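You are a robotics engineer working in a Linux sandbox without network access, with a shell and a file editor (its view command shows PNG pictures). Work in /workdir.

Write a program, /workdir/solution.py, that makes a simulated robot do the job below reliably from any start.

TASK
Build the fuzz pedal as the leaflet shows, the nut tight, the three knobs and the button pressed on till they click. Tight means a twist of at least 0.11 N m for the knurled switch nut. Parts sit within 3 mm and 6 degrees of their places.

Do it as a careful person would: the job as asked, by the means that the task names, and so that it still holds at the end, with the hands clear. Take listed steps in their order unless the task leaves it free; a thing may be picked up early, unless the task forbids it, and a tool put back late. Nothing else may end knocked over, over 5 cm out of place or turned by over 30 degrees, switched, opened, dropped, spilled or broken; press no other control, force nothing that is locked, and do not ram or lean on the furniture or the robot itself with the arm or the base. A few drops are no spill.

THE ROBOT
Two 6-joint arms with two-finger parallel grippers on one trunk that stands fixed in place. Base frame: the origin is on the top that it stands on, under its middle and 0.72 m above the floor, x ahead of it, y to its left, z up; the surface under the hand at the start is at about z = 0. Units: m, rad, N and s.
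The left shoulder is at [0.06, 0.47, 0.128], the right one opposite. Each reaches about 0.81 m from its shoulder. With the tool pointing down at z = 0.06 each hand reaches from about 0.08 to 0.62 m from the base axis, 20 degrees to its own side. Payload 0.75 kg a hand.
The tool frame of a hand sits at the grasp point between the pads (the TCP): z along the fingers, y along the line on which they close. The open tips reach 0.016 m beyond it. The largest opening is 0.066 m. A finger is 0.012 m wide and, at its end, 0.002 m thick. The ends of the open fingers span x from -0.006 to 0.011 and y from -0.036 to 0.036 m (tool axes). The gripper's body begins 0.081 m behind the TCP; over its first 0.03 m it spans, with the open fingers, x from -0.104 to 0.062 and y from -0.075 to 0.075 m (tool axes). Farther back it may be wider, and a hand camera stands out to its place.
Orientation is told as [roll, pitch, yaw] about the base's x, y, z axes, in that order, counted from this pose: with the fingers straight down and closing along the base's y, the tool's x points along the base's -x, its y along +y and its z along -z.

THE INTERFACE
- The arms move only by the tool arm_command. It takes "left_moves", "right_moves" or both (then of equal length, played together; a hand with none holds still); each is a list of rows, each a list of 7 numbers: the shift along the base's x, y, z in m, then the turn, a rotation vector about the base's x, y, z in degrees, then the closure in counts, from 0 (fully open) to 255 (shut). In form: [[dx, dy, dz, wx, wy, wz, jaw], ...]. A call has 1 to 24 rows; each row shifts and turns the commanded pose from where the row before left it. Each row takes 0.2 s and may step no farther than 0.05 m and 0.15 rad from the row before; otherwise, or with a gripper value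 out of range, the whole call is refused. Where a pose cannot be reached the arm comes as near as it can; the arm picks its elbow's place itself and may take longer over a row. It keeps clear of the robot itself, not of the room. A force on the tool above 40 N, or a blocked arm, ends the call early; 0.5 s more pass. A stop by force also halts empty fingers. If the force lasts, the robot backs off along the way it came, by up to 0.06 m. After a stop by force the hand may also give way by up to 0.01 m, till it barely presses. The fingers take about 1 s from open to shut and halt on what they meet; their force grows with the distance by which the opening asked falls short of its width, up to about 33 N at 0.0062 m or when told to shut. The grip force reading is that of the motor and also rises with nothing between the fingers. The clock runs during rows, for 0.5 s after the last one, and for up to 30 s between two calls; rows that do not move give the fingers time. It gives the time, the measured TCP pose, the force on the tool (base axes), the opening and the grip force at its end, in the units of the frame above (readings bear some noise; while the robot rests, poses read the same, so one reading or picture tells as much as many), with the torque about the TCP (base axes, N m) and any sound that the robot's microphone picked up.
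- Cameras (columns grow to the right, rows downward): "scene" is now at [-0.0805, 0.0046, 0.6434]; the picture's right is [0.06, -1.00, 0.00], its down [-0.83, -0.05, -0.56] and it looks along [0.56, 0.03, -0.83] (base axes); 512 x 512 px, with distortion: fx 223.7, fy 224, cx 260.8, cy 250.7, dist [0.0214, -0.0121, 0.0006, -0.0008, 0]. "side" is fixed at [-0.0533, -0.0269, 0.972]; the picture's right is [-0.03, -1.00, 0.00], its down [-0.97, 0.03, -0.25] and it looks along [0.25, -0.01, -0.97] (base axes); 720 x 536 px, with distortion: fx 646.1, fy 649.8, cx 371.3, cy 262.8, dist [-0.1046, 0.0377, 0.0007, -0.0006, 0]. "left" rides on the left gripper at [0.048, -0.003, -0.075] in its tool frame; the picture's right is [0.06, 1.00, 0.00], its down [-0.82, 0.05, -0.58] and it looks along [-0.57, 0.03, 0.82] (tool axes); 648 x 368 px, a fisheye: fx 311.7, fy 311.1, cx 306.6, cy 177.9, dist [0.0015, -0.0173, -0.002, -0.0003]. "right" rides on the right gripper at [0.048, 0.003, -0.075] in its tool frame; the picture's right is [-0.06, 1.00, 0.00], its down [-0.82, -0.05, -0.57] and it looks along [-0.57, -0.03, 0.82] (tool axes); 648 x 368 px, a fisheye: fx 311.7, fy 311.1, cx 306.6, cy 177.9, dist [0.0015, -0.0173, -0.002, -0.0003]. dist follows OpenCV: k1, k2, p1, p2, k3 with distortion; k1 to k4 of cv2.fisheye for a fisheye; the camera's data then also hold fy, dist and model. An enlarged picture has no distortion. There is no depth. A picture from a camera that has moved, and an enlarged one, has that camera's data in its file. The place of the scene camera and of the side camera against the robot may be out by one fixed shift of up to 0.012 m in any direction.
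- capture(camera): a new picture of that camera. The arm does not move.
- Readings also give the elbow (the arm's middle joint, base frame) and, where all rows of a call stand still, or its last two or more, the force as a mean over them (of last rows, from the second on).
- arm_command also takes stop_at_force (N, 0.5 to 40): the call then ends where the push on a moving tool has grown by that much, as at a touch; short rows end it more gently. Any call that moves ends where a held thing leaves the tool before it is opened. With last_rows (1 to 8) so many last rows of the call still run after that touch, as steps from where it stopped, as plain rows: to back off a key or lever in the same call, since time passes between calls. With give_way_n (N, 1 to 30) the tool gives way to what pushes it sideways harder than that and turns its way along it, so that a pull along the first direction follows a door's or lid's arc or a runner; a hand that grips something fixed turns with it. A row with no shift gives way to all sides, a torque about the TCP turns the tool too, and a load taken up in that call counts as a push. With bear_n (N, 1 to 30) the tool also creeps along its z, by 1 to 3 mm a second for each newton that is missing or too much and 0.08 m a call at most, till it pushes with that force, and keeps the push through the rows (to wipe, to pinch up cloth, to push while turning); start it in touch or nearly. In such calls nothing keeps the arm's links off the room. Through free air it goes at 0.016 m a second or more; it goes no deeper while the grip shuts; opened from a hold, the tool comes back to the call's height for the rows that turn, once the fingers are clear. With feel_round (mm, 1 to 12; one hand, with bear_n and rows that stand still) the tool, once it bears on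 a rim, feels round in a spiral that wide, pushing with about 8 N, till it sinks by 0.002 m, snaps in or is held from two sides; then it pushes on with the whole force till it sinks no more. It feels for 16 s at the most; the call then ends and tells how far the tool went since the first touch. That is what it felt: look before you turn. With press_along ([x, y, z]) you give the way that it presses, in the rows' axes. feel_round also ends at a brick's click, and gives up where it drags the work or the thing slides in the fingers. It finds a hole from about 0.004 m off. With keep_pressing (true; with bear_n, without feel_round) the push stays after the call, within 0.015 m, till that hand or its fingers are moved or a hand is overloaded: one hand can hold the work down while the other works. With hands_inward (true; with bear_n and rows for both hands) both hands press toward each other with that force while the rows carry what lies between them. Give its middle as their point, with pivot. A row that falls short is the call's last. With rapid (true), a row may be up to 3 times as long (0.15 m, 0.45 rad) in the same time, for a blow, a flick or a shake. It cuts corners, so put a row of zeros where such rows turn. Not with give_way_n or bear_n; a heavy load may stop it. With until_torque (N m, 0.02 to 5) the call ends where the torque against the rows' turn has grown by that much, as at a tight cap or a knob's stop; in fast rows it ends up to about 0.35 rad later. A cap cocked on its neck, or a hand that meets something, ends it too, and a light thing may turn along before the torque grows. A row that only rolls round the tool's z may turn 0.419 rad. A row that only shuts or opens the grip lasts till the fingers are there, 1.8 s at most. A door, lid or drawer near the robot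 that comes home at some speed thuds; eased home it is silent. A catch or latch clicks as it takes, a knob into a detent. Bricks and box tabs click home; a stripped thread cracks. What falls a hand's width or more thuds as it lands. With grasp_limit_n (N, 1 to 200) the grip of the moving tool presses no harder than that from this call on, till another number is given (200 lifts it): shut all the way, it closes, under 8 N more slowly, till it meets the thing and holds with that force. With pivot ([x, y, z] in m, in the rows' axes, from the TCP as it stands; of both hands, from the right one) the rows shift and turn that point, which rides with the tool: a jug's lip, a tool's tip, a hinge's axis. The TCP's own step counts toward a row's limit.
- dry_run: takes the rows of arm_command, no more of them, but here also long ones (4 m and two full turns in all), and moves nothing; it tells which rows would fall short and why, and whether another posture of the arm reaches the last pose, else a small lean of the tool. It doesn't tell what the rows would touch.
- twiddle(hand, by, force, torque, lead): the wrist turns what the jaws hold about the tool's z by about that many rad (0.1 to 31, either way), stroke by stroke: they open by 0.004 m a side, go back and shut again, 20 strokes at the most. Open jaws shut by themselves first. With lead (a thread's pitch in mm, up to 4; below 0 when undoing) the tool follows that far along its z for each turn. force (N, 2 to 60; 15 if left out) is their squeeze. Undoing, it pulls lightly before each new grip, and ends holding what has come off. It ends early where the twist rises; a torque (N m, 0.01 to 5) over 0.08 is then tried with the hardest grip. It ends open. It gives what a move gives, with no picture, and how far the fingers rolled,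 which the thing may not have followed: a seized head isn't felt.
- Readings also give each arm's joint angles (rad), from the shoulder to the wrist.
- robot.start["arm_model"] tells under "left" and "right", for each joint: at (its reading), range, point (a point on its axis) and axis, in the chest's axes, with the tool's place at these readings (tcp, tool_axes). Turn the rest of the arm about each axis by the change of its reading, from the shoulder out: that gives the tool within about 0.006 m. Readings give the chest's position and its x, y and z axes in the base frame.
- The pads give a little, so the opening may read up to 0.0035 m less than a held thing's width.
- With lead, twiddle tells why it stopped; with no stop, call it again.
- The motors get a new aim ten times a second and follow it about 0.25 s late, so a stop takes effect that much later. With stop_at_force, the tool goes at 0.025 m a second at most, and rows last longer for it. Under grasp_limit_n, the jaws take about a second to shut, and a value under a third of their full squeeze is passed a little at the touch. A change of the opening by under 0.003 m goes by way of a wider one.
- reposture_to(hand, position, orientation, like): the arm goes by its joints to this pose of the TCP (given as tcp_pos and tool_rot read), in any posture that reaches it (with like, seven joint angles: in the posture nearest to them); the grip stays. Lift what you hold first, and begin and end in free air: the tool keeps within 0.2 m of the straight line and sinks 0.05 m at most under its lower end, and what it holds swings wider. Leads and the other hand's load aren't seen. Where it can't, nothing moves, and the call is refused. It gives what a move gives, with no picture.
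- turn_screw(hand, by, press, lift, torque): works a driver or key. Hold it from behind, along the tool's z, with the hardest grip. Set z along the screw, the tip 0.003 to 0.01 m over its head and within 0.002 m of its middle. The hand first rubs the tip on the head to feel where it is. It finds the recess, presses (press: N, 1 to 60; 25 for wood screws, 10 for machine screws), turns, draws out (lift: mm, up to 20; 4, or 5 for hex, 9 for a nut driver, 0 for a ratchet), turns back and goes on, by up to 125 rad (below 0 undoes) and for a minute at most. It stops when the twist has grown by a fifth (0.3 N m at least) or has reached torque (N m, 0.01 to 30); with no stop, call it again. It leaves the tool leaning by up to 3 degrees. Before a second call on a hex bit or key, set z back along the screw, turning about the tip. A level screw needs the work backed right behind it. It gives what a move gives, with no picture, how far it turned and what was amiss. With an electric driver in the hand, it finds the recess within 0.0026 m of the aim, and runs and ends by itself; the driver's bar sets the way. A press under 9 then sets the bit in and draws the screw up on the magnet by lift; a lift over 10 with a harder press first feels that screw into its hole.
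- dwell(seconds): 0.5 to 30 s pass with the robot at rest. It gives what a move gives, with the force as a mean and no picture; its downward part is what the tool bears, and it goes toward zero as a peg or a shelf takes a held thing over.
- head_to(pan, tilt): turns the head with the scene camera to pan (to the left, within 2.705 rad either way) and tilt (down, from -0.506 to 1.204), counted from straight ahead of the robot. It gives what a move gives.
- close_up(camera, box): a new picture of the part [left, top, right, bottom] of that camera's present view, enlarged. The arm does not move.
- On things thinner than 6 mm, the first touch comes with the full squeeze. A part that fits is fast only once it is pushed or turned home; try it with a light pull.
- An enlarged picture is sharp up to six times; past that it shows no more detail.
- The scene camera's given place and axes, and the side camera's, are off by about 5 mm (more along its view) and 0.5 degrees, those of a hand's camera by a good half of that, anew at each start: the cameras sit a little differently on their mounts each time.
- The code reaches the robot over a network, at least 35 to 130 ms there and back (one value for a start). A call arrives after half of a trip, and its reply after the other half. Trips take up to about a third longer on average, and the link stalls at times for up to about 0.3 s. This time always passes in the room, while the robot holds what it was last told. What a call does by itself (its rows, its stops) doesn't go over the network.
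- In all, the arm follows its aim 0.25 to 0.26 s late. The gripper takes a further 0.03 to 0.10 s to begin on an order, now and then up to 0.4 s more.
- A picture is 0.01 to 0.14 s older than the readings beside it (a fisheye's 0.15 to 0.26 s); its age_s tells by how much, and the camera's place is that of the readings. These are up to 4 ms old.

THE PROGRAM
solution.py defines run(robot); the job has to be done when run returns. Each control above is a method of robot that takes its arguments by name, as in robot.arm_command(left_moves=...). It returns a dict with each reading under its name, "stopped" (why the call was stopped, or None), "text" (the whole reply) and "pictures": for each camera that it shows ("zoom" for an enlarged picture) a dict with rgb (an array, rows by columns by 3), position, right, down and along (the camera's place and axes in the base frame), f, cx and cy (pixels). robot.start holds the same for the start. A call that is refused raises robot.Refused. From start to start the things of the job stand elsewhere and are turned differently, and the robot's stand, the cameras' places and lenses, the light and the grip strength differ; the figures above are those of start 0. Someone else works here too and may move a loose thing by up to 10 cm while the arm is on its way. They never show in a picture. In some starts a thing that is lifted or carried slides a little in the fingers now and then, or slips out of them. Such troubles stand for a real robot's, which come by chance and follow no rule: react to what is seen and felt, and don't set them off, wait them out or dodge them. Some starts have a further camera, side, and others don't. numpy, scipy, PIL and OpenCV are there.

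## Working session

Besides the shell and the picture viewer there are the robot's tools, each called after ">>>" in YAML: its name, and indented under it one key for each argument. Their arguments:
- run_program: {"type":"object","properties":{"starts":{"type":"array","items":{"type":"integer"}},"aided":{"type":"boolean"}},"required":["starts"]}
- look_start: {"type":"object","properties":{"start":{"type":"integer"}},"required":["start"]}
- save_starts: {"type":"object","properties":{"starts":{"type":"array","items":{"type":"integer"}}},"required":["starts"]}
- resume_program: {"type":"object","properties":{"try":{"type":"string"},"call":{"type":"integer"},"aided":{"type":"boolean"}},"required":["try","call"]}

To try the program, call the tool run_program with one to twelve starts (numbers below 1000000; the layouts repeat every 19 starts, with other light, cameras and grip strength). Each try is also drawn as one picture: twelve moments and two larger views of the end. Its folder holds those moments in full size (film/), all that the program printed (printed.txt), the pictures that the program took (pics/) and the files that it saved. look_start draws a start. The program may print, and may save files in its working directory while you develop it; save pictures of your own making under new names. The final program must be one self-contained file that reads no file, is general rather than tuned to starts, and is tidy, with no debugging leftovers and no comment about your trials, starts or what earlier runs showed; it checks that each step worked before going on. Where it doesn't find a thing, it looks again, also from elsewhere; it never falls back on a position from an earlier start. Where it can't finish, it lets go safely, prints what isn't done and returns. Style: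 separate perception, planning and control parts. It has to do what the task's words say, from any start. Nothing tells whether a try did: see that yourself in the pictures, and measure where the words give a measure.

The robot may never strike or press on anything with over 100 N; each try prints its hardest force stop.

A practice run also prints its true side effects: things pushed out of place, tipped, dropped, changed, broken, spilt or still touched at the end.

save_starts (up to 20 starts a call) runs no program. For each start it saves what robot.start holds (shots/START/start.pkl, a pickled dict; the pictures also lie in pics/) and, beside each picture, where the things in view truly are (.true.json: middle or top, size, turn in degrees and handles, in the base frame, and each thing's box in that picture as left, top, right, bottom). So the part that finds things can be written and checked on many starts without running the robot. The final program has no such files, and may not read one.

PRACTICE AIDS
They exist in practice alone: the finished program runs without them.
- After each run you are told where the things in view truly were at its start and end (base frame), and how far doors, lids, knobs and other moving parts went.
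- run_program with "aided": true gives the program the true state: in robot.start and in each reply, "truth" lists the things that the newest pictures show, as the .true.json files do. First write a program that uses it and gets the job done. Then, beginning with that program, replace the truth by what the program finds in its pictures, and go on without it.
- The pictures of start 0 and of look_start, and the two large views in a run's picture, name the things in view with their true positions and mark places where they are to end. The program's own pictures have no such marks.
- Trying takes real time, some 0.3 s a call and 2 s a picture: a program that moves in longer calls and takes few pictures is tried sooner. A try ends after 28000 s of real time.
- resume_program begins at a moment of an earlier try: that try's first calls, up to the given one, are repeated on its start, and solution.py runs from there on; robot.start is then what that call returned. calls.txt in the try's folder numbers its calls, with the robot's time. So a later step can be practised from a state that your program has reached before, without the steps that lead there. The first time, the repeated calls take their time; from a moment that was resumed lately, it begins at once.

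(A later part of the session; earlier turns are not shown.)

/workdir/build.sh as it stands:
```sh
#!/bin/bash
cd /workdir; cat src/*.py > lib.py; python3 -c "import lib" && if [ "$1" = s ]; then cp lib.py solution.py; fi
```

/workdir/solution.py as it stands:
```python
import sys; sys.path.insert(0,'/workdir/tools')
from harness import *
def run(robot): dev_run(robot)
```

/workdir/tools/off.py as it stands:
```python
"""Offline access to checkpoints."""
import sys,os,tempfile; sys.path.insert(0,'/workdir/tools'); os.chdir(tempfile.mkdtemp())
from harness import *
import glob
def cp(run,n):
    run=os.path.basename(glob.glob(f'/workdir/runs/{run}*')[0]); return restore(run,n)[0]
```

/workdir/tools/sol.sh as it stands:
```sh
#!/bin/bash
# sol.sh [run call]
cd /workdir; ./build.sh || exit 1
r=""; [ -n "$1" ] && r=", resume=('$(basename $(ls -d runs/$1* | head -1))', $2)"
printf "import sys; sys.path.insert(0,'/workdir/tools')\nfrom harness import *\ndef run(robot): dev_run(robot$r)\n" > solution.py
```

```bash
cd /workdir; cat src/60_grasps.py src/70_arm.py src/55_room.py; cat tools/t_plan.py
```

```text
# ======================================================================================
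# Planning: grasps and places
# ======================================================================================

LEANS = (0, 10, -10, 20, -20, 30, -30, 45, -45, 135, -135)


@dataclass
class Goal:
    frame: np.ndarray       # a pose in which to set a part down
    cost: float = 0.0
    is_seat: bool = False


@dataclass
class Grasp:
    hand: str
    tool: np.ndarray        # the tool's pose in the part's frame
    width: float            # of the part between the pads (mm)
    opening: float          # of the fingers on the way in (mm)
    cost: float


def backed(tool, distance):
    return tool @ pose((0, 0, -distance))


def gripping_pose(grip, turn, lean):
    return pose(np.array(grip.centre) * MM, rot(turn * DEG * EZ) @ DOWN @ rot(lean * DEG * EY)) @ pose(-PADS)


def lean_cost(tool):
    return (np.arccos(np.clip(-tool[2, 2], -1, 1)) / (20 * DEG)) ** 2


def stance_cost(room, chain, tool, opening, lift):
    """How awkward it is to stand at this tool pose and to leave it by `lift`; inf where it cannot be."""
    raised = chain.posture(shifted(tool, lift))
    angles = None if raised is None else chain.posture(tool, raised)
    if angles is None:
        return np.inf
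    gap = min(room.arm_gap(chain, posture, hand_balls(opening)) for posture in (angles, (angles + raised) / 2, raised))
    if gap < -1.5 * MM:
        return np.inf
    return (lean_cost(tool) + (max(1.5 - angles[2], 0) / 0.25) ** 2 + (max(6 * MM - gap, 0) / (2.5 * MM)) ** 2
            + 12 * (gap < 1 * MM) + 0.05 * angles[5] ** 2 + 10 * max(abs(angles[5]) - 2.5, 0))


def choose_stance(belief, tools, opening, handicaps, without=()):
    """The cost, hand and tool pose of the handiest stance among these; `handicaps` gives a cost for each hand."""
    room = Room(belief, without)
    options = [(handicap + stance_cost(room, belief.true_chain(hand), tool, opening, 0.03 * EZ), hand, tool)
               for hand, handicap in handicaps.items() for tool in tools]
    return min(options, key=lambda entry: entry[0])


def lookouts(point):
    """Tool poses from which the hand's camera has a point in the middle of its picture."""
    return [backed(pose(point, rot(turn * DEG * EZ) @ DOWN @ rot(lean * DEG * EY)), 0.085)
            for turn in range(0, 360, 45) for lean in (0, 25, -25)]


def choose_goal(room, chain, in_part, width, goals, known, limit=np.inf):
    """The cost of the handiest goal for a part that is held so, and that goal; `known` keeps the stances tried."""
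    best = (limit, None)
    for goal in goals:
        tool = goal.frame @ in_part
        if goal.cost + lean_cost(tool) < best[0] and lean_cost(tool) < (3 if goal.is_seat else 8):
            key = (id(chain), width, *np.round(tool[:3].ravel(), 4) + 0.0)
            if key not in known:
                known[key] = stance_cost(room, chain, tool, min(width + 5, FULL_OPENING), 0.06 * EZ)
            best = min(best, (goal.cost + known[key], goal), key=lambda entry: entry[0])
    return best


def choose_grasp(belief, name, goals, handicaps, failed):
    """The handiest grasp that both takes the part from where it lies and sets it at one of the goals, or None.

    `handicaps` gives a cost for each hand; `failed` lists the grasps of this part that went wrong.
    """
    lying, room, known = belief.pose(name), Room(belief, [name]), {}
    chains = {hand: belief.true_chain(hand) for hand in handicaps}
    best = Grasp(None, None, 0, 0, 50)
    for lean, hand, grip in itertools.product(LEANS, handicaps, PARTS[name].grips):
        for turn in grip.turns:
            in_part = gripping_pose(grip, turn, lean)
            tool = lying @ in_part
            least = min(goal.cost + lean_cost(goal.frame @ in_part) for goal in goals)
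            extra = handicaps[hand] + grip.cost + sum(3 for other in failed if other.hand == hand and np.abs(other.tool - in_part).max() < 0.4)
            for spare, cost in ((14, extra), (8, extra + 1), (5, extra + 4)):
                if cost + lean_cost(tool) + least < best.cost and lean_cost(tool) < 8:
                    opening = min(grip.width + spare, FULL_OPENING)
                    cost += stance_cost(room, chains[hand], tool, opening, -0.05 * tool[:3, 2])
                    setting, goal = choose_goal(room, chains[hand], in_part, grip.width, goals, known, best.cost - cost)
                    if goal is not None:
                        best = Grasp(hand, in_part, grip.width, opening, cost + setting)
    return best if best.hand else None


def place_cost(belief, room, name, frame):
    """How poor a place this is for a part (far from a shoulder, near the post, hemmed in), and its clearance."""
    spots = apply(frame, np.array([(*SWITCH, 0), (*SHAFTS["red"], 0), (*SHAFTS["cream"], 0)] if name == "base" else [(0, 0, 0)]) * MM)
    near, far = sorted(np.hypot(*(spots - chain.points[0])[:, :2].T).max() for chain in belief.chains.values())
    if name == "base":      # what only the far hand reaches can be passed across by way of the mat
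        far = min(far, 0.585)
    from_post = np.hypot(*spots[:, :2].T) - (0.18, 0.15, 0.15)[:len(spots)]
    headroom = room.gap(pose(), np.array([(*spot[:2], 0.2, radius) for spot, radius in zip(spots, (0.11, 0.08, 0.08))]))
    gap = room.gap(frame, load_balls(PARTS[name].shape, pose()))
    shortfalls = (near - 0.52) / 0.02, (far - 0.52) / 0.02, -from_post.min() / 0.012, (0.01 - headroom) / 0.01, (0.028 - gap) / 0.009
    return (np.maximum(shortfalls, 0) ** 2).sum(), gap


def free_places(belief, name, count):
    """The best places on the open mat where the hands can get at a part, as goals."""
    room, goals = Room(belief, [name, *belief.riders(name)]), []
    turns = range(0, 360, 30) if name == "base" else (0, 45, 90, 135) if name in LARGE else (0,)
    for x, y in itertools.product(np.arange(0.125, 0.37, 0.015), np.arange(-0.18, 0.181, 0.015)):
        if room.gap(pose((x, y, 0)), np.zeros((1, 4))) > 0.015:
            for frame in spun(pose((x, y, 0)), turns):
                cost, gap = place_cost(belief, room, name, frame)
                goals.append(Goal(frame, cost + 5 * np.hypot(x - 0.2, y) + 100 * (gap < 7 * MM)))
    return sorted(goals, key=lambda goal: goal.cost)[:count]


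# ======================================================================================
# Control: one arm
# ======================================================================================

class Trouble(Exception):
    """A step did not go as planned."""


class Friction:
    """Learns how far each joint rests off its aim: by a sag, and by a drag against its last turn."""

    USUAL = np.array([2.5, 11, 6, 2.8, 3.2, 2.5]) * 1e-3

    def __init__(self, sag):
        self.sag, self.drag = sag, self.USUAL.copy()
        self.doubt = np.array([np.diag([0.01, 0.25 * drag]) ** 2 for drag in self.USUAL])

    def unsettle(self):
        self.doubt[:, 0, 0] += (0.5 * self.USUAL) ** 2

    def learn(self, leads, turned, sense):
        """Take in a move: the aims' leads over the joints at its end, their turns, and the way each was last driven."""
        far = np.abs(turned).max()
        self.doubt += np.array([np.diag([1e-6 + (0.015 * far) ** 2, (0.02 * drag) ** 2]) for drag in self.USUAL])
        if far < 0.06:
            sense = np.sign(turned) * (np.abs(turned) > 1e-3)
        stuck = np.sign(leads - self.sag) * (np.abs(leads - self.sag) > self.drag)
        for joint, side in enumerate(np.where(sense == 0, stuck, sense)):
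            if side:
                reach = self.doubt[joint] @ (1, side)
                gain = reach / (reach @ (1, side) + 2.5e-3 ** 2)
                change = gain * (leads[joint] - self.sag[joint] - side * self.drag[joint])
                self.sag[joint] += change[0]
                self.drag[joint] = np.clip(self.drag[joint] + change[1], 0.5 * self.USUAL[joint], 2.5 * self.USUAL[joint])
                self.doubt[joint] -= np.outer(gain, reach)


class Arm:
    """Moves one hand to poses of the belief, allowing for the friction in its joints."""

    SMALLEST = np.array([0.5, 1.5, 1.2, 1.2, 1.5, 1.2]) * 1e-3      # lesser turns of a joint are left out
    TOUCH = 2.5                                                     # N
    GIVE = 0.5 * MM                                                 # of the arm, for each newton on the hand

    def __init__(self, robot, belief, hand):
        self.robot, self.belief, self.hand = robot, belief, hand
        self.chain = Chain(robot.start, hand)
        belief.add_arm(hand, self.chain, self.read_angles(robot.start))
        self.camera = HandCamera(robot, belief, hand)
        self.aim = self.first_aim()
        self.friction = Friction(self.aim - self.angles)
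        self.opening, self.held_width, self.clicks = FULL_OPENING, 0.0, 0
        self.free_strains = [2.0] * 3       # what the shoulder's torque has read on ways down through free air
        self.note(robot.start)

    @property
    def angles(self):
        return self.belief.angles[self.hand]

    @property
    def tool(self):
        return self.belief.pose(self.hand)

    @property
    def load(self):
        return next((name for name in PARTS if self.belief.parent.get(name) == self.hand), None)

    def first_aim(self):
        """What the joints are told at the start: the hand sags from a pose that points straight down."""
        tool, slopes = self.chain.jacobian(self.angles)
        told = pose(tool[:3, 3] + 9 * MM * EZ, DOWN if np.abs(tool[:3, :3] - DOWN).max() < 0.05 else tool[:3, :3])
        weights = np.array([1, 1, 1, 10, 10, 10])       # a stretched arm cannot have both, and the turn matters more
        slopes, error = weights[:, None] * slopes, weights * offset(tool, told)
        return self.angles + np.linalg.solve(slopes.T @ slopes + 0.05 ** 2 * np.eye(6), slopes.T @ error)

    def crept(self, force):
        """What the joints are told after the robot has let the hand creep down till it bears with this force."""
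        tool, slopes = self.chain.jacobian(self.aim)
        rising = tool[2, :3] @ slopes[:3]
        lead = rising @ (self.aim - self.angles - self.friction.sag)
        depth = lead + np.abs(rising) @ self.friction.drag + (force + 5) * self.GIVE
        return self.aim - depth * np.linalg.solve(slopes, np.r_[tool[2, :3], 0, 0, 0])

    def read_angles(self, reply):
        rough = np.array(reply[self.hand + "_joint angles"])[self.chain.used]
        fine = self.chain.solve(read_pose(reply, self.hand), rough)
        return fine if fine is not None and np.abs(fine - rough).max() < 0.02 else rough

    def note(self, reply):
        self.reply, self.width = reply, reply[self.hand + "_gripper_width"] / MM
        self.force, self.torque = np.array(reply[self.hand + "_force"]), np.array(reply[self.hand + "_torque"])
        self.clicks += any(sound in reply.get("text", "").partition("heard:")[2] for sound in ("snap", "click"))
        self.belief.shapes[self.hand] = finger_shape(FULL_OPENING if self.width > 65.3 else round(self.width, 1))
        self.belief.arm_moved(self.hand, self.read_angles(reply))

    def strain(self):
        """The torque with which the shoulder bears down, friction included, and its lever."""
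        tool, points, axes = self.chain.links(self.angles)
        swing = np.cross(axes[1], tool[:3, 3] - points[1])
        return np.sign(swing[2]) * (swing @ self.force + axes[1] @ self.torque), max(abs(swing[2]), 0.1)

    @property
    def push(self):
        """The force with which the hand presses down on something."""
        torque, lever = self.strain()
        return (torque - np.percentile(self.free_strains, 85)) / lever

    def send(self, aims, still=0, sense=np.zeros(6), **options):
        """One call through these aims for the joints; returns why it was stopped, if it was."""
        jaw = float(np.clip(255 * (1 - self.opening / FULL_OPENING), 0, 255))
        frames, before = [self.chain.forward(angles) for angles in (self.aim, *aims)], self.angles
        rows = [[*(b[:3, 3] - a[:3, 3]).tolist(), *(rotvec(b[:3, :3] @ a[:3, :3].T) / DEG).tolist(), jaw]
                for a, b in zip(frames, frames[1:])] + [[0.0] * 6 + [jaw]] * still
        self.note(self.robot.arm_command(**{self.hand + "_moves": rows}, **options))
        self.aim = aims[-1] if len(aims) else self.aim
        if self.reply["stopped"] or "bear_n" in options:
            self.aim = self.angles.copy() if self.reply["stopped"] else self.crept(options["bear_n"])
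            self.friction.unsettle()
        elif len(aims):
            if sense[1] > 0 and frames[0][2, 3] - frames[-1][2, 3] > 0.012 and (self.angles - before)[1] > 0.01:
                self.free_strains.append(self.strain()[0])
            if self.push < self.TOUCH or np.abs(self.angles - before).max() > 0.1:
                self.friction.learn(self.aim - self.angles, self.angles - before, sense)
        return self.reply["stopped"]

    def follow(self, postures, speed=0.18, **options):
        """Go through the postures, starting and stopping gently; returns why it was stopped, if it was."""
        path = np.array([self.angles, *postures])
        frames = [self.chain.forward(angles) for angles in path]
        steps = np.array([offset(a, b) for a, b in zip(frames, frames[1:])])
        rows = np.maximum(np.linalg.norm(steps[:, :3], axis=1) / (0.2 * speed), np.linalg.norm(steps[:, 3:], axis=1) / 0.125)
        along = np.r_[0, np.cumsum(rows + 1e-9)]
        calls, before, sense = int(np.ceil(along[-1] / 19)), self.angles, np.zeros(6)
        for call in range(calls):
            count = int(np.ceil(along[-1] / calls)) + 2 * (along[-1] > 0.5)
            pace = np.minimum(1, np.minimum(np.arange(1, count + 1), np.arange(count, 0, -1)) / 3 + 0.2)
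            aims = []
            for mark in (call + np.cumsum(pace) / pace.sum()) * along[-1] / calls:
                angles = np.array([np.interp(mark, along, joint) for joint in path.T])
                turning = np.abs(angles - before) > self.SMALLEST
                sense, before = np.where(turning, np.sign(angles - before), sense), np.where(turning, angles, before)
                aims.append(angles + self.friction.sag + sense * self.friction.drag)
            if self.send(aims, 2 * (call == calls - 1), sense, **options):
                return self.reply["stopped"]
        return None

    def must(self, stopped):
        if stopped:
            raise Trouble(f"the {self.hand} hand was {stopped}")

    def balls(self):
        balls = hand_balls(round(self.width))
        if self.load is None:
            return balls
        return np.vstack([balls, load_balls(self.belief.shapes[self.load], self.belief.pose(self.load, self.hand))])

    def travel(self, *targets):
        """Go through free air to a tool pose; of several, to the first that has room round it."""
        chain, room, balls = self.belief.true_chain(self.hand), Room(self.belief), self.balls()
        ends = [end for end in map(chain.posture, targets) if end is not None]
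        for end in sorted(ends, key=lambda end: -min(room.arm_gap(chain, end, balls), 0.012)):
            postures = route(room, chain, self.hand, self.angles, end, balls)
            if postures is not None:
                self.must(self.follow(postures))
                return
        raise Trouble(f"the {self.hand} hand has no free way")

    def glide(self, target, speed=0.06):
        """Go straight to a tool pose nearby."""
        chain = self.belief.true_chain(self.hand)
        end = chain.solve(target, self.angles)
        postures = None if end is None else chain.line(self.angles, end)
        if postures is None:
            raise Trouble(f"the {self.hand} hand cannot reach")
        self.must(self.follow(postures, speed))

    def ease(self):
        """Stop pressing, without moving."""
        self.send([self.angles + self.friction.sag], still=1)

    def bear(self, force, **options):
        """Press straight down with this force."""
        self.send([], still=10, bear_n=force, press_along=[0, 0, -1], **options)

    def miss(self, target):
        """The shift of the pads and the turn, both in base axes, that would bring the tool to the target."""
        tool = self.tool
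        return np.r_[apply(target, PADS) - apply(tool, PADS), rotvec(target[:3, :3] @ tool[:3, :3].T)]

    def settle(self, target, across=0.8 * MM, height=2.0 * MM, angle=1.2 * DEG, tries=8):
        """Correct the tool's pose till it is this near the target; returns whether it already was.

        The demand eases with each try. The shoulder has by far the most friction, so it is not
        turned back where the other joints can do the work.
        """
        allowed = np.array([across, across, height, angle, angle, angle])
        for attempt in range(tries):
            error = self.miss(target) / allowed
            if max(np.hypot(*error[:2]), abs(error[2]), np.linalg.norm(error[3:])) < 1 + 0.06 * attempt:
                return attempt == 0
            tool, points, axes = self.belief.true_chain(self.hand).links(self.angles)
            slopes = np.c_[np.cross(axes, apply(tool, PADS) - points), axes].T / allowed[:, None]
            step = np.linalg.lstsq(slopes, error, rcond=None)[0]
            others = np.linalg.lstsq(slopes * (1, 0, 1, 1, 1, 1), error, rcond=None)[0]
            if step[1] < 0 and np.linalg.norm(slopes @ others - error) < 0.8:
                step = others
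            self.must(self.follow([self.angles + step], 0.06))
        return False

    def roll(self, angle, step=0.4, **options):
        """Turn the last joint alone; a positive angle is clockwise for one who looks along the fingers."""
        sense = np.sign(self.chain.jacobian(self.angles)[1][5, 5])
        count = int(np.ceil(abs(angle) / step))
        turns = sense * angle * np.arange(1, count + 1) / count
        return self.send([self.aim + (0, 0, 0, 0, 0, turn) for turn in turns], **options)

    def wind_back(self):
        """Turn the last joint anticlockwise till it is near its stop."""
        sense = np.sign(self.chain.jacobian(self.angles)[1][5, 5])
        if abs(sense * self.angles[5] + 2.75) > 0.1:
            self.roll(-2.75 - sense * self.angles[5])

    def set_jaws(self, opening, **options):
        self.opening = opening
        self.send([], still=1, **options)


# ======================================================================================
# Planning: clearance and routes
# ======================================================================================

HAND_BALLS = np.array([(48, 0, -75, 17), (-72, 0, -118, 38), (0, 0, -135, 42), (0, 0, -170, 42), (0, 0, -205, 45)]
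                      + [(0, y, -98, 32) for y in (-52, -26, 0, 26, 52)]) * MM


@functools.lru_cache(maxsize=64)
def hand_balls(opening):
    """Balls (x, y, z, radius) in the tool frame that stand for the hand at an opening in millimetres."""
    fingers = [(2.4 + x * (5 + 0.35 * up), side * (opening / 2 + out), 16 - up, 0)
               for up in (0, 3, 6, 10, 14, 19, 25, 32, 40, 50, 60, 72) for side in (-1, 1)
               for x in (-1, -0.5, 0, 0.5, 1) for out in (0.1 * up, min(1.5 + 0.35 * up, 22))]
    return np.vstack([np.array(fingers) * MM, HAND_BALLS])


def load_balls(shape, in_tool):
    """Points on the box round a carried part, in the tool frame."""
    low, high = shape.bounds()
    grid = [np.linspace(a, b, 2 + int((b - a) / 0.015)) for a, b in zip(low, high)]
    points = apply(in_tool, list(itertools.product(*grid)))
    return np.c_[points, np.zeros(len(points))]


class Room:
    """The things that stand about, as they are now believed to stand."""

    def __init__(self, belief, without=()):
        self.things = []
        for name, shape in belief.shapes.items():
            if name not in without and not belief.goes_with_hand(name):
                frame, (low, high) = belief.pose(name), shape.bounds()
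                self.things.append((shape, inverse(frame), apply(frame, shape.middle()), np.linalg.norm(high - low) / 2))

    def gap(self, frame, balls, most=0.03):
        """The least distance between the things and these balls, given in a frame."""
        points, gap = apply(frame, balls[:, :3]), most
        for shape, back, middle, radius in self.things:
            near = np.linalg.norm(points - middle, axis=1) - balls[:, 3] < radius + gap
            if near.any():
                gap = min(gap, (shape.distance(apply(back, points[near])) - balls[near, 3]).min())
        return gap

    def arm_gap(self, chain, angles, balls):
        """The clearance of hand and forearm; the fingertips may come down to the table."""
        tool, points, _ = chain.links(angles)
        forearm = np.c_[np.linspace(points[4], points[2], 8), np.full(8, 0.045)]
        over_table = apply(tool, balls[:, :3])[:, 2] - balls[:, 3]
        over_table[balls[:, 2] > 0] += 4 * MM
        return min(self.gap(tool, balls), self.gap(pose(), forearm), over_table.min())


def ready_pose(hand, x=0.22, y=0.24, z=0.13, turn=45):
    """The tool pointing down on the hand's own side, with the camera facing the middle of the table."""
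    side = 1 if hand == "left" else -1
    return pose((x, side * y, z), rot(-side * turn * DEG * EZ) @ DOWN)


def byways(chain, hand, start, end):
    """Lists of postures through which the arm may get from one posture to another, the plainest first."""
    ends = [chain.forward(angles) for angles in (start, end)]
    top = max(frame[2, 3] for frame in ends)
    detours = [None, *itertools.product((0.5, 0, 1), ((0.2, 0.2), (0.22, 0.05)))]      # share of the roll made, and place
    for detour, rise in itertools.product(detours, (None, 0.0, 0.025, 0.05, 0.09)):
        stops = [start, end]
        if rise is not None:
            stops[1:1] = [chain.solve(shifted(frame, (top + rise - frame[2, 3]) * EZ), angles)
                          for frame, angles in zip(ends, (start, end))]
        if detour is not None:
            middle = chain.posture(ready_pose(hand, *detour[1], max(top + (rise or 0), 0.09)))
            roll = start[5] + detour[0] * (end[5] - start[5])
            stops.insert(len(stops) // 2, None if middle is None else np.r_[middle[:5], roll])
        if all(stop is not None for stop in stops):
            legs = [chain.line(a, b) for a, b in zip(stops, stops[1:])]
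            if all(leg is not None for leg in legs):
                yield sum(legs, [])


def route(room, chain, hand, start, end, balls):
    """The plainest way between two postures that keeps well clear, else the best that touches nothing, else None.

    Near its ends a way need be no clearer than they are.
    """
    places = np.array([chain.forward(angles)[:3, 3] for angles in (start, end)])
    end_gaps = np.array([room.arm_gap(chain, angles, balls) for angles in (start, end)])
    best = (-np.inf, None)
    for postures in byways(chain, hand, start, end) if end_gaps[1] > -3 * MM else ():
        gaps = np.array([room.arm_gap(chain, angles, balls) for angles in postures])
        away = np.array([np.linalg.norm(chain.forward(angles)[:3, 3] - places, axis=1) for angles in postures])
        eased = (end_gaps + 0.4 * np.maximum(away - 0.03, 0)).min(1)
        margin = (gaps - np.minimum(eased - 1 * MM, 0.015)).min()
        if margin >= 0:
            return postures
        if np.all(gaps > np.minimum(eased - 3 * MM, 0)):
            best = max(best, (margin, postures), key=lambda entry: entry[0])
    return best[1]


from off import *
import json
class R:
    Refused=RuntimeError
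def make(n):
    r=R(); r.start=pickle.load(open(f'/workdir/shots/{n}/start.pkl','rb')); P.truth={}
    for f in glob.glob(f'/workdir/shots/{n}/pics/*.true.json'):
        d=json.load(open(f))
        for t in d if isinstance(d,list) else d.get('things',d.values()):
            if isinstance(t,dict) and 'name' in t: P.truth[t['name']]=t
    job=Job(r); B=job.belief; ex=spread(.1*MM,.01*DEG)
    for m in PARTS:
        if TRUE[m] in P.truth: B.shapes[m]=PARTS[m].shape; B.place(m,None,true_pose(m)[0],ex)
        else: print('no',m)
    for m,k,sh in(('tray 0','knob board',tray_shape(170,130)),('tray 1','case board',tray_shape(200,180))):
        t=P.truth[k]; B.shapes[m]=sh; B.place(m,None,pose([*t['centre'][:2],0],rot(EZ*t['yaw']*DEG)),ex)
    B.shapes['microphone']=pillar((38,212,350),(35,350,480)); B.place('microphone',None,pose([*P.truth['boom microphone']['centre'][:2],0]),ex)
    B.shapes['leaflets']=leaflet_shape(); B.place('leaflets',None,pose([P.truth['pedal leaflet']['centre'][0]-.06,0,0]),ex)
    class S: rough=set()
    job.survey=S(); return job
if __name__=='__main__':
  for n in map(int,sys.argv[1:]):
    job=make(n); B=job.belief; t=time.time()
    now=place_cost(B,Room(B,['base']),'base',B.pose('base'))[0]; g=free_places(B,'base',1)[0]; dt=time.time()-t
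    bad=job.base_lies_badly(); out=f'{n:2d} now {now:5.1f} best {g.cost:5.1f} at {(g.frame[:2,3]*1e3).round().astype(int)} {dt:.0f}s '
    if bad:
        gr=job.plan_grasp('base',.2); out+='NONE' if gr is None else f'{gr.hand[0]}{gr.cost:.0f}'
        if gr: g=choose_goal(Room(B,['base']),B.true_chain(gr.hand),gr.tool,18,job.goals('base'),{})[1]
        B.place('base',None,g.frame,spread(.1*MM,.01*DEG))
    job.done.add('base'); out+=' |'
    for m in list(PARTS)[1:]:
        if m in B.shapes:
            gr=job.plan_grasp(m,.2)
            if gr is None: out+=f' {m[:3]}:NONE'
            else:
                goal=choose_goal(Room(B,[m]),B.true_chain(gr.hand),gr.tool,gr.width,job.goals(m),{})[1]
                out+=f" {m[:3]}:{gr.hand[0]}{gr.cost:.0f}{'' if goal.is_seat else '*'}"
        B.shapes[m]=PARTS[m].shape; B.place(m,'base',seat_of(m),spread(.1*MM,.01*DEG)); job.done.add(m)
    print(out,flush=True)
```

```bash
cd /workdir; sed -i "s/pose(\[P.truth\['pedal leaflet'\]\['centre'\]\[0\]-.06,0,0\])/pose([(P.truth['pedal leaflet']['centre'][0] if 'pedal leaflet' in P.truth else P.truth['boom microphone']['centre'][0]+.124)-.06,0,0])/" tools/t_plan.py; tools/sol.sh; cd tools; (time python3 t_plan.py 11 12 13 14) > /tmp/a.txt 2>&1 & (cd /workdir/tools; time python3 t_plan.py 15 16 17 18) > /tmp/b.txt 2>&1; wait; cat /tmp/a.txt /tmp/b.txt
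```

```text
11 now  71.9 best   0.8 at [185 -30] 4s r3 | bat:r5 boa:l1 she:l2 was:r0 nut:r0 red:r0 cre:r2 blu:r2 but:r0
12 now  37.2 best  11.1 at [170 105] 4s l11 | bat:l6 boa:l1 she:l0 was:l2 nut:r7 red:l0 cre:l0 blu:l0 but:r6
13 now  85.8 best   0.1 at [200  15] 4s r6 | bat:l11 boa:l1 she:l0 was:r2 nut:l0 red:r2 cre:l1 blu:l0 but:l0
14 now  25.2 best   0.0 at [200   0] 2s l0 | bat:l1 boa:r1 she:l0 was:r1 nut:r1 red:l1 cre:r0 blu:r1 but:r5

real	2m15.971s
user	2m14.939s
sys	0m0.132s
15 now  13.3 best   0.6 at [260   0] 4s r1 | bat:r2 boa:r1 she:l2 was:r0 nut:r0 red:l1 cre:r1 blu:r1 but:r0
16 now  81.5 best   0.4 at [185   0] 3s r11 | bat:l1 boa:l2 she:l0 was:r2 nut:l0 red:r0 cre:r1 blu:l1 but:l0
17 now   5.2 best   0.8 at [170 -15] 3s l1 | bat:r2 boa:l1 she:l4 was:r1 nut:l0 red:r6 cre:r0 blu:r1 but:r1
18 now  13.4 best   1.4 at [185 -45] 3s r2 | bat:l4 boa:l2 she:l3 was:r0 nut:r0 red:r0 cre:r0 blu:r2 but:r1

real	2m0.426s
user	1m59.482s
sys	0m0.099s
```

```bash
cd /workdir; cat src/40_survey.py src/45_eyes.py
```

```text
# ======================================================================================
# Perception: the table as the scene camera sees it
# ======================================================================================

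# Redness, blueness and brightness against the green mat (logarithms), and how much each may differ.
COLOURS = {
    "mat": ((0, 0, -0.2), (0.06, 0.06, 0.6)),
    "tray": ((0.05, 0.19, 0), (0.04, 0.045, 0.3)),
    "base": ((0.15, 0.1, 0.15), (0.06, 0.045, 0.7)),
    "battery": ((0.22, -0.8, 0.35), (0.14, 0.4, 0.4)),
    "board": ((-0.37, -0.26, -0.7), (0.19, 0.17, 0.9)),
    "shell": ((0.68, -0.7, 0), (0.17, 0.25, 0.5)),
    "washer": ((0.11, 0.11, 0.5), (0.07, 0.06, 0.35)),
    "nut": ((0.14, 0.075, 0), (0.1, 0.045, 0.6)),
    "red": ((1.15, 0, -0.8), (0.3, 0.15, 0.6)),
    "cream": ((0.15, -0.04, 0.4), (0.08, 0.06, 0.3)),
    "blue": ((-0.22, 0.55, -0.3), (0.15, 0.15, 0.4)),
    "button": ((0.56, 0.8, -0.9), (0.15, 0.15, 0.8)),
}
LARGE = ("shell", "base", "board", "battery")
SMALL = ("button", "red", "blue", "washer", "cream", "nut")
PALE = ("base", "washer", "cream")
FEET = ("left foot", "right foot", "post's foot")


def tones(light):
    return np.stack([light[..., 0] - light[..., 1], light[..., 2] - light[..., 1], light[..., 1]], -1)


class TableMap:
    """Pictures laid flat on the table, in colours relative to the mat; rows run along x, columns along y."""

    CELL, LOW, SIZE, HEIGHT = 1.0 * MM, np.array([-0.07, -0.5]), (640, 1040), 8 * MM

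    def __init__(self, views, camera):
        self.views, self.camera = views, camera
        cells = self.place(np.indices(self.SIZE).reshape(2, -1).T)
        in_camera = apply(inverse(camera), cells)
        light, inset = np.zeros((*self.SIZE, 3), np.float32), np.zeros(self.SIZE)
        for view in views:
            pixels = view.project(in_camera).reshape(*self.SIZE, 2).astype(np.float32)
            depth = np.minimum(pixels, view.size - 1 - pixels).min(2)
            colours = cv2.remap(np.log(view.rgb.astype(np.float32) + 10), pixels, None, cv2.INTER_LINEAR)
            light[depth > inset], inset = colours[depth > inset], np.maximum(inset, depth)
        self.known = inset > 0
        light = cv2.GaussianBlur(light, (0, 0), 0.8)
        self.colour = self.against_mat(light)
        self.white = np.median((self.colour - tones(light))[self.known], 0)
        self.glaring = light.max(2) > np.log(190)

    def place(self, cells):
        cells = np.atleast_2d(cells)
        return np.c_[self.LOW + cells * self.CELL, np.full(len(cells), self.HEIGHT)]

    def cells(self, points):
        """Where points above the table show in the map."""
        eye = self.camera[:3, 3]
        flat = eye[:2] + (points[:, :2] - eye[:2]) * (eye[2] - self.HEIGHT) / (eye[2] - points[:, 2:])
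        return (flat - self.LOW) / self.CELL

    def against_mat(self, light):
        """Redness, blueness and brightness (as logarithms) less those of the mat nearby."""
        colour = tones(light)
        coarse, known = colour[::4, ::4], self.known[::4, ::4]
        greenness = -coarse[..., :2].sum(2)
        usual = np.median(coarse[known & (greenness > np.percentile(greenness[known], 50))], 0)
        mat = np.broadcast_to(usual, coarse.shape)
        for tolerance, reach in (((0.07, 0.07, 0.6), 20), ((0.045, 0.045, 0.35), 12)):
            weight = cv2.erode((known & np.all(np.abs(coarse - mat) < tolerance, 2)).astype(np.float32), np.ones((3, 3)))
            mat = ((cv2.GaussianBlur(coarse * weight[..., None], (0, 0), reach) + 1e-3 * mat)
                   / (cv2.GaussianBlur(weight, (0, 0), reach)[..., None] + 1e-3))
        return colour - cv2.resize(mat.astype(np.float32), self.SIZE[::-1])

    def likeness(self, name, leeway=1):
        """How well each cell suits a thing's colour; a pale thing that glares may be bleached to white."""
        usual, tolerance = np.float32(COLOURS[name])
        error = (self.colour - usual) / tolerance
        if name in PALE:
            bleach = (self.white - usual) / tolerance * np.float32([1, 1, 0])
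            error -= (self.glaring * np.clip(error @ bleach / (bleach @ bleach + 1e-6), 0, 1))[..., None] * bleach
        like = self.known * np.exp(-0.25 * ((error / leeway) ** 2).sum(2) ** 2)
        return like if leeway == 1 else like * (1 - self.likeness("mat")) * (1 - self.likeness("tray"))

    def covered(self, shape, frame, rim=2):
        """The cells in which a thing shows, with a rim of so many cells."""
        mask = np.zeros(self.SIZE, np.uint8)
        for corners in shape.pieces:
            cells = self.cells(np.minimum(apply(frame, corners), (1, 1, 0.3)))
            cv2.fillConvexPoly(mask, cv2.convexHull(np.int32(cells[:, ::-1])), 1)
        return cv2.dilate(mask, np.ones((2 * rim + 1,) * 2)) > 0

    def spots(self, name, free, leeway):
        """The likeliest places of a part, by colour and size, in the free cells: (likeness, point)."""
        like = self.likeness(name, leeway) * free
        size = np.ptp(PARTS[name].shape.corners(), axis=0)[:2].min() / self.CELL
        if name in LARGE:
            response = cv2.GaussianBlur(like, (0, 0), 0.3 * size)
        else:
            radius = np.hypot(*np.mgrid[-22:23, -22:23]) / (size / 2)
            body = (radius < 1) & (radius > 0.6 * (name in RINGS))
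            rest = ~body & (np.abs(radius - 1.2) > 0.2) & (radius < 1.8)
            response = cv2.filter2D(like, -1, np.float32(body / body.sum() - rest / rest.sum()))
        peaks = np.argwhere((response == cv2.dilate(response, np.ones((25, 25)))) & (response > 0.08) & free)
        strengths = response[tuple(peaks.T)]
        return [(strengths[k], self.place(peaks[k])[0]) for k in np.argsort(-strengths)[:4]]

    def trays(self):
        """The middle, turn and size (mm) of each grey tray."""
        grey = cv2.morphologyEx(np.uint8(self.likeness("tray") > 0.4), cv2.MORPH_OPEN, np.ones((7, 7)))
        for outline in cv2.findContours(grey, cv2.RETR_EXTERNAL, cv2.CHAIN_APPROX_SIMPLE)[0]:
            if cv2.contourArea(outline) > 5000:
                middle, size, turn = cv2.minAreaRect(outline[:, 0, ::-1].copy())
                yield self.place(np.array(middle))[0], turn * DEG, np.array(size) + 8

    def back_edge(self):
        """How far ahead the mat is free: up to the leaflets, or else as far as the map goes."""
        share = (self.likeness("mat") > 0.3)[:, 480:900].mean(1)
        covered = np.flatnonzero((share < 0.12) & (np.arange(len(share)) > 380))
        return self.place(np.array([covered[0] if len(covered) else len(share), 520]))[0]

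    def view_of(self, point):
        """The picture that has the point farthest from its border."""
        seen = apply(inverse(self.camera), [point])
        return max(self.views, key=lambda view: np.minimum(view.project(seen), view.size - view.project(seen)).min())

    def raised(self, point, height):
        """The place at this height that shows where a point of the map's plane does."""
        eye = self.camera[:3, 3]
        return eye + (point - eye) * (eye[2] - height) / (eye[2] - point[2])


class Survey:
    """Finds things on the table, mainly with the scene camera, and enters them in the belief."""

    NAME = "scene camera"

    def __init__(self, robot, belief):
        self.robot, self.belief = robot, belief
        robot.head_to(pan=0.0, tilt=1.1)
        self.whole = View(robot.capture(camera="scene")["pictures"]["scene"])
        belief.place(self.NAME, None, self.whole.frame, spread(8 * MM, 0.5 * DEG))
        self.back = np.inf
        self.mistaken = []      # (name, place) of finds that a closer look did not bear out
        self.rough = set()      # the parts that no hand's camera has seen yet

    def picture(self, points):
        """An enlarged picture that takes in these points."""
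        pixels = self.whole.project(apply(inverse(self.whole.frame), points))
        box = np.clip([pixels.min(0), pixels.max(0)], 0, self.whole.size - 1)
        return View(self.robot.close_up(camera="scene", box=[int(edge) for edge in box.ravel()])["pictures"]["zoom"])

    def table_map(self):
        views = [self.picture([(x, y + side, 0) for x in xs for side in (-0.17, 0.17)])
                 for xs in ((-0.06, 0.3), (0.22, 0.6)) for y in (-0.33, -0.1, 0.13, 0.36)]
        return TableMap(views, self.belief.pose(self.NAME))

    def enter(self, name, shape, frame, covariance, camera, height_doubt):
        """Enter a thing as seen from a camera, whose errors it shares; its distance follows from its height."""
        seen = inverse(self.belief.pose(camera)) @ frame
        sight = np.r_[unit(seen[:3, :3].T @ seen[:3, 3]), 0, 0, 0]
        self.belief.shapes[name] = shape
        self.belief.place(name, camera, seen, covariance + 0.1 ** 2 * np.outer(sight, sight))
        self.belief.attach(name, None)
        upward = np.r_[frame[2, :3], 0, 0, 0]
        self.belief.observe(name, None, frame, np.outer(upward, upward) / height_doubt ** 2)

    def furnish(self, table):
        """Enter what stays where it is: the trays, the leaflets and the microphone."""
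        close = spread(1 * MM, 0.01 * DEG)
        for k, (middle, turn, size) in enumerate(table.trays()):
            self.enter(f"tray {k}", tray_shape(*size), pose(middle * (1, 1, 0), rot(turn * EZ)), close, self.NAME, 1 * MM)
        edge = table.raised(table.back_edge(), 0.0)
        self.enter("leaflets", leaflet_shape(), pose(edge), close, self.NAME, 1 * MM)
        self.back = edge[0]
        self.enter("microphone", pillar((38, 212, 350), (35, 350, 480)), pose(self.microphone()), close, self.NAME, 1 * MM)

    def microphone(self):
        """The spot under the microphone that hangs in front of the leaflets."""
        view = self.picture([(self.back + x, y, z) for x in (-0.1, 0) for y in (-0.35, 0.35) for z in (0.15, 0.4)])
        camera, shape = self.belief.pose(self.NAME), microphone_shape()
        tried = [slide(view, shape, inverse(camera) @ pose((self.back - 0.03, y, 0)), 0.035 * view.f / 0.6, 0)
                 for y in np.arange(-0.32, 0.33, 0.04)]
        return apply(camera @ max(tried, key=lambda entry: entry[0])[1], shape.middle()) * (1, 1, 0)

    def floor_under(self, table, point, name):
        """The height of what a part lies on if it shows at this point of the map: mat, tray or shell."""
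        heights = np.arange(40, 0, -1) * MM
        sight = np.array([table.raised(point, height) for height in heights])
        inside = [shape.distance(apply(inverse(self.belief.pose(other)), sight)) < 0.5 * MM
                  for other, shape in self.belief.shapes.items()
                  if other.startswith("tray") or (other == "shell" and name in SMALL)]
        return max([0.0, *heights[np.any(inside, 0)]]) if inside else 0.0

    def free_cells(self, table, name, taken):
        """Where the map can show this part rather than one of the things named."""
        free = np.ones(table.SIZE, bool)
        for other in (*FEET, "leaflets", *taken):
            if other != name and other in self.belief.shapes:
                rim = 16 if other in FEET and name in SMALL else 2
                free &= ~table.covered(self.belief.shapes[other], self.belief.pose(other), rim)
        return free

    def mistakes_at(self, name, point):
        return sum(other == name and np.hypot(*(place - point)[:2]) < 0.025 for other, place in self.mistaken)

    def fit_at(self, table, name, point):
        """The best fit of a part's edges at a spot of the map, however it is turned there."""
        shape, view, back = plain_shape(name), table.view_of(point), inverse(table.camera)
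        floor = self.floor_under(table, point, name) * (0.5 if name in LARGE else 2 if name == "washer" else 1)
        shows_at = {"base": 5 * MM, "board": 5 * MM}.get(name, 1.5 * shape.middle()[2])
        frame = pose(table.raised(point, floor + shows_at) * (1, 1, 0) + floor * EZ)
        tilt = {"base": 0.5, "shell": 4}.get(name, 7)
        covariance = spread(3 * MM, np.array([tilt, tilt, 3]) * DEG)
        if name in LARGE:
            candidates = [back @ turned for turned in spun(frame, range(0, 360, 8))]
            fit = best_of(view, shape, candidates, 0.3 * np.ptp(shape.corners(), axis=0).max(), covariance)
        else:
            fit = locate(view, shape, [back @ frame], covariance, keep=1)
        found = table.camera @ fit.seen if name in LARGE or fit.score > 0.5 else frame
        return fit.score, pose(table.raised(found[:3, 3], floor), found[:3, :3])

    def find(self, table, name, taken, leeway=1):
        """The pose at which the map shows a part, or None."""
        spots = table.spots(name, self.free_cells(table, name, taken), leeway)
        strongest = max((strength for strength, point in spots if not self.mistakes_at(name, point)), default=0)
        best = (0.6, None)
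        for strength, point in spots:
            if strength > 0.5 * strongest or name in SMALL:
                score, frame = self.fit_at(table, name, point)
                raised = name == "washer" and frame[2, 3] > 0       # a flat washer is laid out where fingers can take it
                merit = score + strength * (1 + raised) if name in SMALL else 1.5 * score + 0.3 * strength
                best = max(best, (merit - 0.55 * self.mistakes_at(name, frame[:3, 3]), frame), key=lambda entry: entry[0])
        return best[1]

    def update(self, table, camera=NAME):
        """Enter the loose parts and the pedal wherever they are not yet known to be."""
        belief = self.belief
        pedal = belief.riders("base")
        placed = [name for name in belief.shapes if belief.parent[name] in ("base", *HANDS)]
        for name in (*LARGE, *SMALL):
            shows = "shell" if name == "base" and "shell" in pedal else name
            if name in placed:
                continue
            taken = [other for other in (LARGE if name in LARGE else PARTS)
                     if not (name == "base" and other in ("base", *pedal)) and belief.parent.get(other) not in HANDS]
            frame = self.find(table, shows, taken)
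            if frame is None and name not in belief.shapes:
                frame = self.find(table, shows, [other for other in taken if other not in LARGE])
            if frame is None and name not in belief.shapes:
                frame = self.find(table, shows, taken, leeway=2.5)
            if frame is not None:
                if name == "base":
                    frame = levelled(frame if shows == name else frame @ inverse(belief.local[shows]))
                if name not in belief.shapes or np.hypot(*(belief.pose(name) - frame)[:2, 3]) > 0.015:
                    tilt = 1 if name == "base" else 8
                    self.enter(name, plain_shape(name), frame, spread(3.5 * MM, np.array([tilt, tilt, 4]) * DEG), camera, 4 * MM)
                    self.rough.add(name)


# ======================================================================================
# Perception: looking with a hand's camera
# ======================================================================================

class HandCamera:
    """Takes enlarged pictures from one hand and works what they show into the belief."""

    def __init__(self, robot, belief, hand):
        picture = robot.start["pictures"][hand]
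        self.robot, self.belief, self.hand, self.name = robot, belief, hand, hand + " camera"
        self.f, self.centre = picture["f"], np.array([picture["cx"], picture["cy"]])
        self.size = np.array(picture["rgb"].shape[1::-1])
        self.mount = inverse(read_pose(robot.start, hand)) @ camera_frame(picture)
        self.finger_sightings = 0
        belief.place(self.name, hand, self.mount, spread(3.5 * MM, 0.35 * DEG))

    def pixels(self, points):
        """Where points of the camera frame lie in the whole fisheye picture."""
        aside = np.linalg.norm(points[:, :2], axis=1, keepdims=True)
        return self.centre + self.f * np.arctan2(aside, points[:, 2:]) * unit(points[:, :2])

    def snap(self, name):
        """A picture of as much of the thing as can be in sight, wherever it may be."""
        seen = self.belief.pose(name, self.name)
        points = self.belief.shapes[name].edges(inverse(seen)[:3, 3])[0]
        for shape, frame, margin in self.blockers(name):
            back = inverse(frame)
            open_view = ~shape.hides(apply(back @ seen, points), back[:3, 3], margin - 1.5 * MM)
            points = points[open_view] if open_view.sum() > 10 else points
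        doubt = np.sqrt(np.linalg.eigvalsh(self.belief.doubt(name, self.name)[:3, :3])[-1])
        return self.picture(apply(seen, points), 3 * doubt)

    def picture(self, points, slack):
        """An enlarged picture of points of the camera frame, with this much room round them."""
        spots, slack = self.pixels(points), 8 + self.f * slack / np.linalg.norm(points.mean(0))
        limits = np.maximum(self.centre - 210, 0), np.minimum(self.centre + 210, self.size - 1)
        low, high = np.clip(spots.min(0) - slack, *limits), np.clip(spots.max(0) + slack, *limits)
        half = np.maximum((high - low) / 2, 55)
        middle = np.clip((low + high) / 2, half, self.size - half - 1)
        return self.close_up([*(middle - half), *(middle + half)])

    def close_up(self, box):
        view = View(self.robot.close_up(camera=self.hand, box=[int(edge) for edge in box])["pictures"]["zoom"])
        chain = self.belief.chains[self.hand]
        angles = chain.solve(view.frame @ inverse(self.mount), self.belief.angles[self.hand])
        if angles is not None:
            self.belief.arm_moved(self.hand, angles)
        return view

    def blockers(self, name):
        """What may stand between the camera and the thing."""
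        found = []
        place = self.belief.pose(name)[:3, 3]
        for other, shape in self.belief.shapes.items():
            if other != name and (other in PARTS or other == self.hand) and (name, other) != ("switch", "base"):
                if np.linalg.norm(self.belief.pose(other)[:3, 3] - place) < 0.2:
                    touching = {self.belief.parent[other], other} & {self.belief.parent[name], name} - {None}
                    margin = 0.8 * MM if other == self.hand else -0.2 * MM if touching else 1.0 * MM
                    found.append((shape, self.belief.pose(other, self.name), margin))
        return found

    def fit(self, view, name, change=pose()):
        """The thing's best fit in the view, sought round where it is believed to be, or round a changed pose."""
        slopes = carried_over(change)
        covariance = 1.5 * slopes @ self.belief.doubt(name, self.name) @ slopes.T + spread(0.2 * MM, 0.3 * DEG)
        prior = self.belief.pose(name, self.name) @ change
        return locate(view, self.belief.shapes[name], [prior], covariance, self.blockers(name))

    def take_in(self, name, fit):
        """Work a fit into the belief, allowing for the model's own errors."""
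        sight = fit.seen[:3, :3].T @ fit.seen[:3, 3]
        floor = spread(0.06 * MM, 0.15 * DEG)
        floor[:3, :3] += np.outer(sight, sight) * 0.003 ** 2
        information = fit.information @ np.linalg.inv(np.eye(6) + floor @ fit.information)
        self.belief.observe(name, self.name, fit.seen, information)

    def surprise(self, name, fit):
        """The squared distance, in standard deviations, of a fit from what was believed."""
        error = offset(self.belief.pose(name, self.name), fit.seen)
        doubt = self.belief.doubt(name, self.name) + spread(0.25 * MM, 0.3 * DEG)
        return error @ np.linalg.solve(np.eye(6) + fit.information @ doubt, fit.information @ error)

    def in_sight(self, name):
        """Whether enough of a thing's edges should show for a fit."""
        seen = self.belief.pose(name, self.name)
        points, _, weights = self.belief.shapes[name].edges(inverse(seen)[:3, 3])
        open_view = ~self.belief.shapes[name].hides(points, inverse(seen)[:3, 3], -0.12 * MM)
        for shape, frame, margin in self.blockers(name):
            open_view &= ~shape.hides(apply(inverse(frame) @ seen, points), inverse(frame)[:3, 3], margin)
        return weights[open_view].sum() > 18

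    def look(self, name, slacks=(spread(0, 0),), loose=None):
        """Measure a thing; returns whether it was seen.

        The thing, or the frame `loose` that it rides on, may have moved since the last look:
        `slacks` are covariances of such a move, tried in turn.
        """
        for slack in slacks if self.in_sight(name) else ():
            self.belief.loosen(loose or name, slack)
            fit = self.fit(self.snap(name), name)
            if fit.score > 0.5 and fit.support > 12 and self.surprise(name, fit) < 40:
                self.take_in(name, fit)
                return True
            self.belief.loosen(loose or name, -slack)
        return False

    def turn_of(self, name):
        """By how much a thing has turned about the upright since the last look; the belief stays as it is."""
        slack = spread(4 * MM, np.array([2, 2, 8]) * DEG)
        self.belief.loosen(name, slack)
        fit = self.fit(self.snap(name), name)
        self.belief.loosen(name, -slack)
        return abs(yaw_of(inverse(self.belief.pose(name, self.name)) @ fit.seen)) if fit.score > 0.5 else np.inf

    def find_among(self, name, candidates, loose=None):
        """Find a thing that has moved far, near one of these poses; the frame `loose`, if given, has slid with it."""
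        belief, shape = self.belief, self.belief.shapes[name]
        candidates = [inverse(belief.pose(self.name)) @ frame for frame in candidates]
        view = self.picture(np.vstack([apply(seen, shape.corners()) for seen in candidates]), 0.004)
        fit = best_of(view, shape, candidates, 0.008, spread(2 * MM, 5 * DEG), self.blockers(name))
        if fit.score < 0.6:
            return False
        between = belief.pose(name, loose or name)
        move = between @ inverse(belief.pose(name, self.name)) @ fit.seen @ inverse(between)
        belief.restate(loose or name, levelled(move) if loose else move)
        return self.look(name, [sliding(3) if loose else spread(1.5 * MM, 4 * DEG)], loose)

    def find_fingers(self):
        """Learn how the camera sits on the hand from the open fingers in its picture."""
        fit = self.fit(self.close_up([*(self.centre - 160), *(self.centre + 160)]), self.hand)
        if fit.score > 0.7:
            self.belief.observe(self.hand, self.name, fit.seen, fit.information)
            self.finger_sightings += 1

    def any_way_round(self, view, name):
        """The best fit of a part near its believed place, whichever side it lies on and however it is turned."""
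        shape, frame = self.belief.shapes[name], self.belief.pose(name)
        under = pose((*apply(frame, shape.middle())[:2], apply(frame, shape.corners())[:, 2].min().clip(0)))
        back, candidates = inverse(self.belief.pose(self.name)), []
        for roll in (0,) if name == "base" else (0, 90, 180, -90):
            turns = (0,) if name in SMALL and roll % 180 == 0 else range(0, 360, 12)
            candidates += [back @ turned @ resting(name, roll) for turned in spun(under, turns)]
        reach = 0.008 + 2 * np.sqrt(np.trace(self.belief.doubt(name, self.name)[:3, :3]) / 3)
        return best_of(view, shape, candidates, reach, spread(4 * MM, 7 * DEG), self.blockers(name))

    def colour_of(self, view, name, seen):
        """The knob or button whose hue a fitted part has, against that of the whole picture."""
        shape = self.belief.shapes[name]
        points = shape.middle() + 0.92 * (shape.samples[None, :, :3] - shape.middle())
        hues = tones(np.log(colours_at(view, seen, points) + 10))[0] - np.median(tones(np.log(view.rgb[::8, ::8] + 10.0)), (0, 1))
        errors = np.array([np.linalg.norm((hues - COLOURS[other][0])[:, :2], axis=1) for other in CLICKING])
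        votes = np.bincount(errors.argmin(0), minlength=len(CLICKING))
        return CLICKING[np.argmax(votes * [0.25 if other in PALE else 1 for other in CLICKING])]     # glare pales any colour

    def recognise(self, name):
        """A first look at a part: whether it is there, and which way round it lies."""
        belief, view = self.belief, self.snap(name)
        changes = spun(pose(), (0, 180) if name in LARGE else (0,))
        fit = max((self.fit(view, name, change) for change in changes), key=lambda fit: fit.score)
        if fit.score < 0.72:
            belief.loosen(name, sliding(6))
            wider = self.snap(name)
            other = self.any_way_round(wider, name)
            if other.score > max(fit.score + 0.04, 0.6):
                fit, view = other, wider
        if fit.score < 0.5 or (name in CLICKING and self.colour_of(view, name, fit.seen) != name):
            return False
        self.turn_over(name, (inverse(belief.pose(name, self.name)) @ fit.seen)[:3, :3])
        belief.loosen(name, spread(2 * MM, np.array([0, 0, 5] if name == "base" else [5, 5, 5]) * DEG))
        self.take_in(name, fit)
        if name in RINGS and tilt_of(belief.pose(name)) > 90 * DEG:     # both its faces are alike
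            self.turn_over(name, rot(np.pi * EX))
        if name in SHAFTS and tilt_of(belief.pose(name)) < 45 * DEG:
            self.find_pointer(view, name, fit.seen)
        return True

    def turn_over(self, name, turn):
        middle = self.belief.shapes[name].middle()
        self.belief.restate(name, pose(middle - turn @ middle, turn))

    def find_pointer(self, view, name, seen):
        """Give an upright knob its turn; where its top shows no pointer, it stands on its head."""
        turn, clarity = pointer_turn(view, seen)
        if clarity > 0.15:
            self.belief.restate(name, pose(rotation=rot(turn * EZ)))
            self.belief.shapes[name] = PARTS[name].shape
        else:
            self.turn_over(name, rot(np.pi * EX))
```

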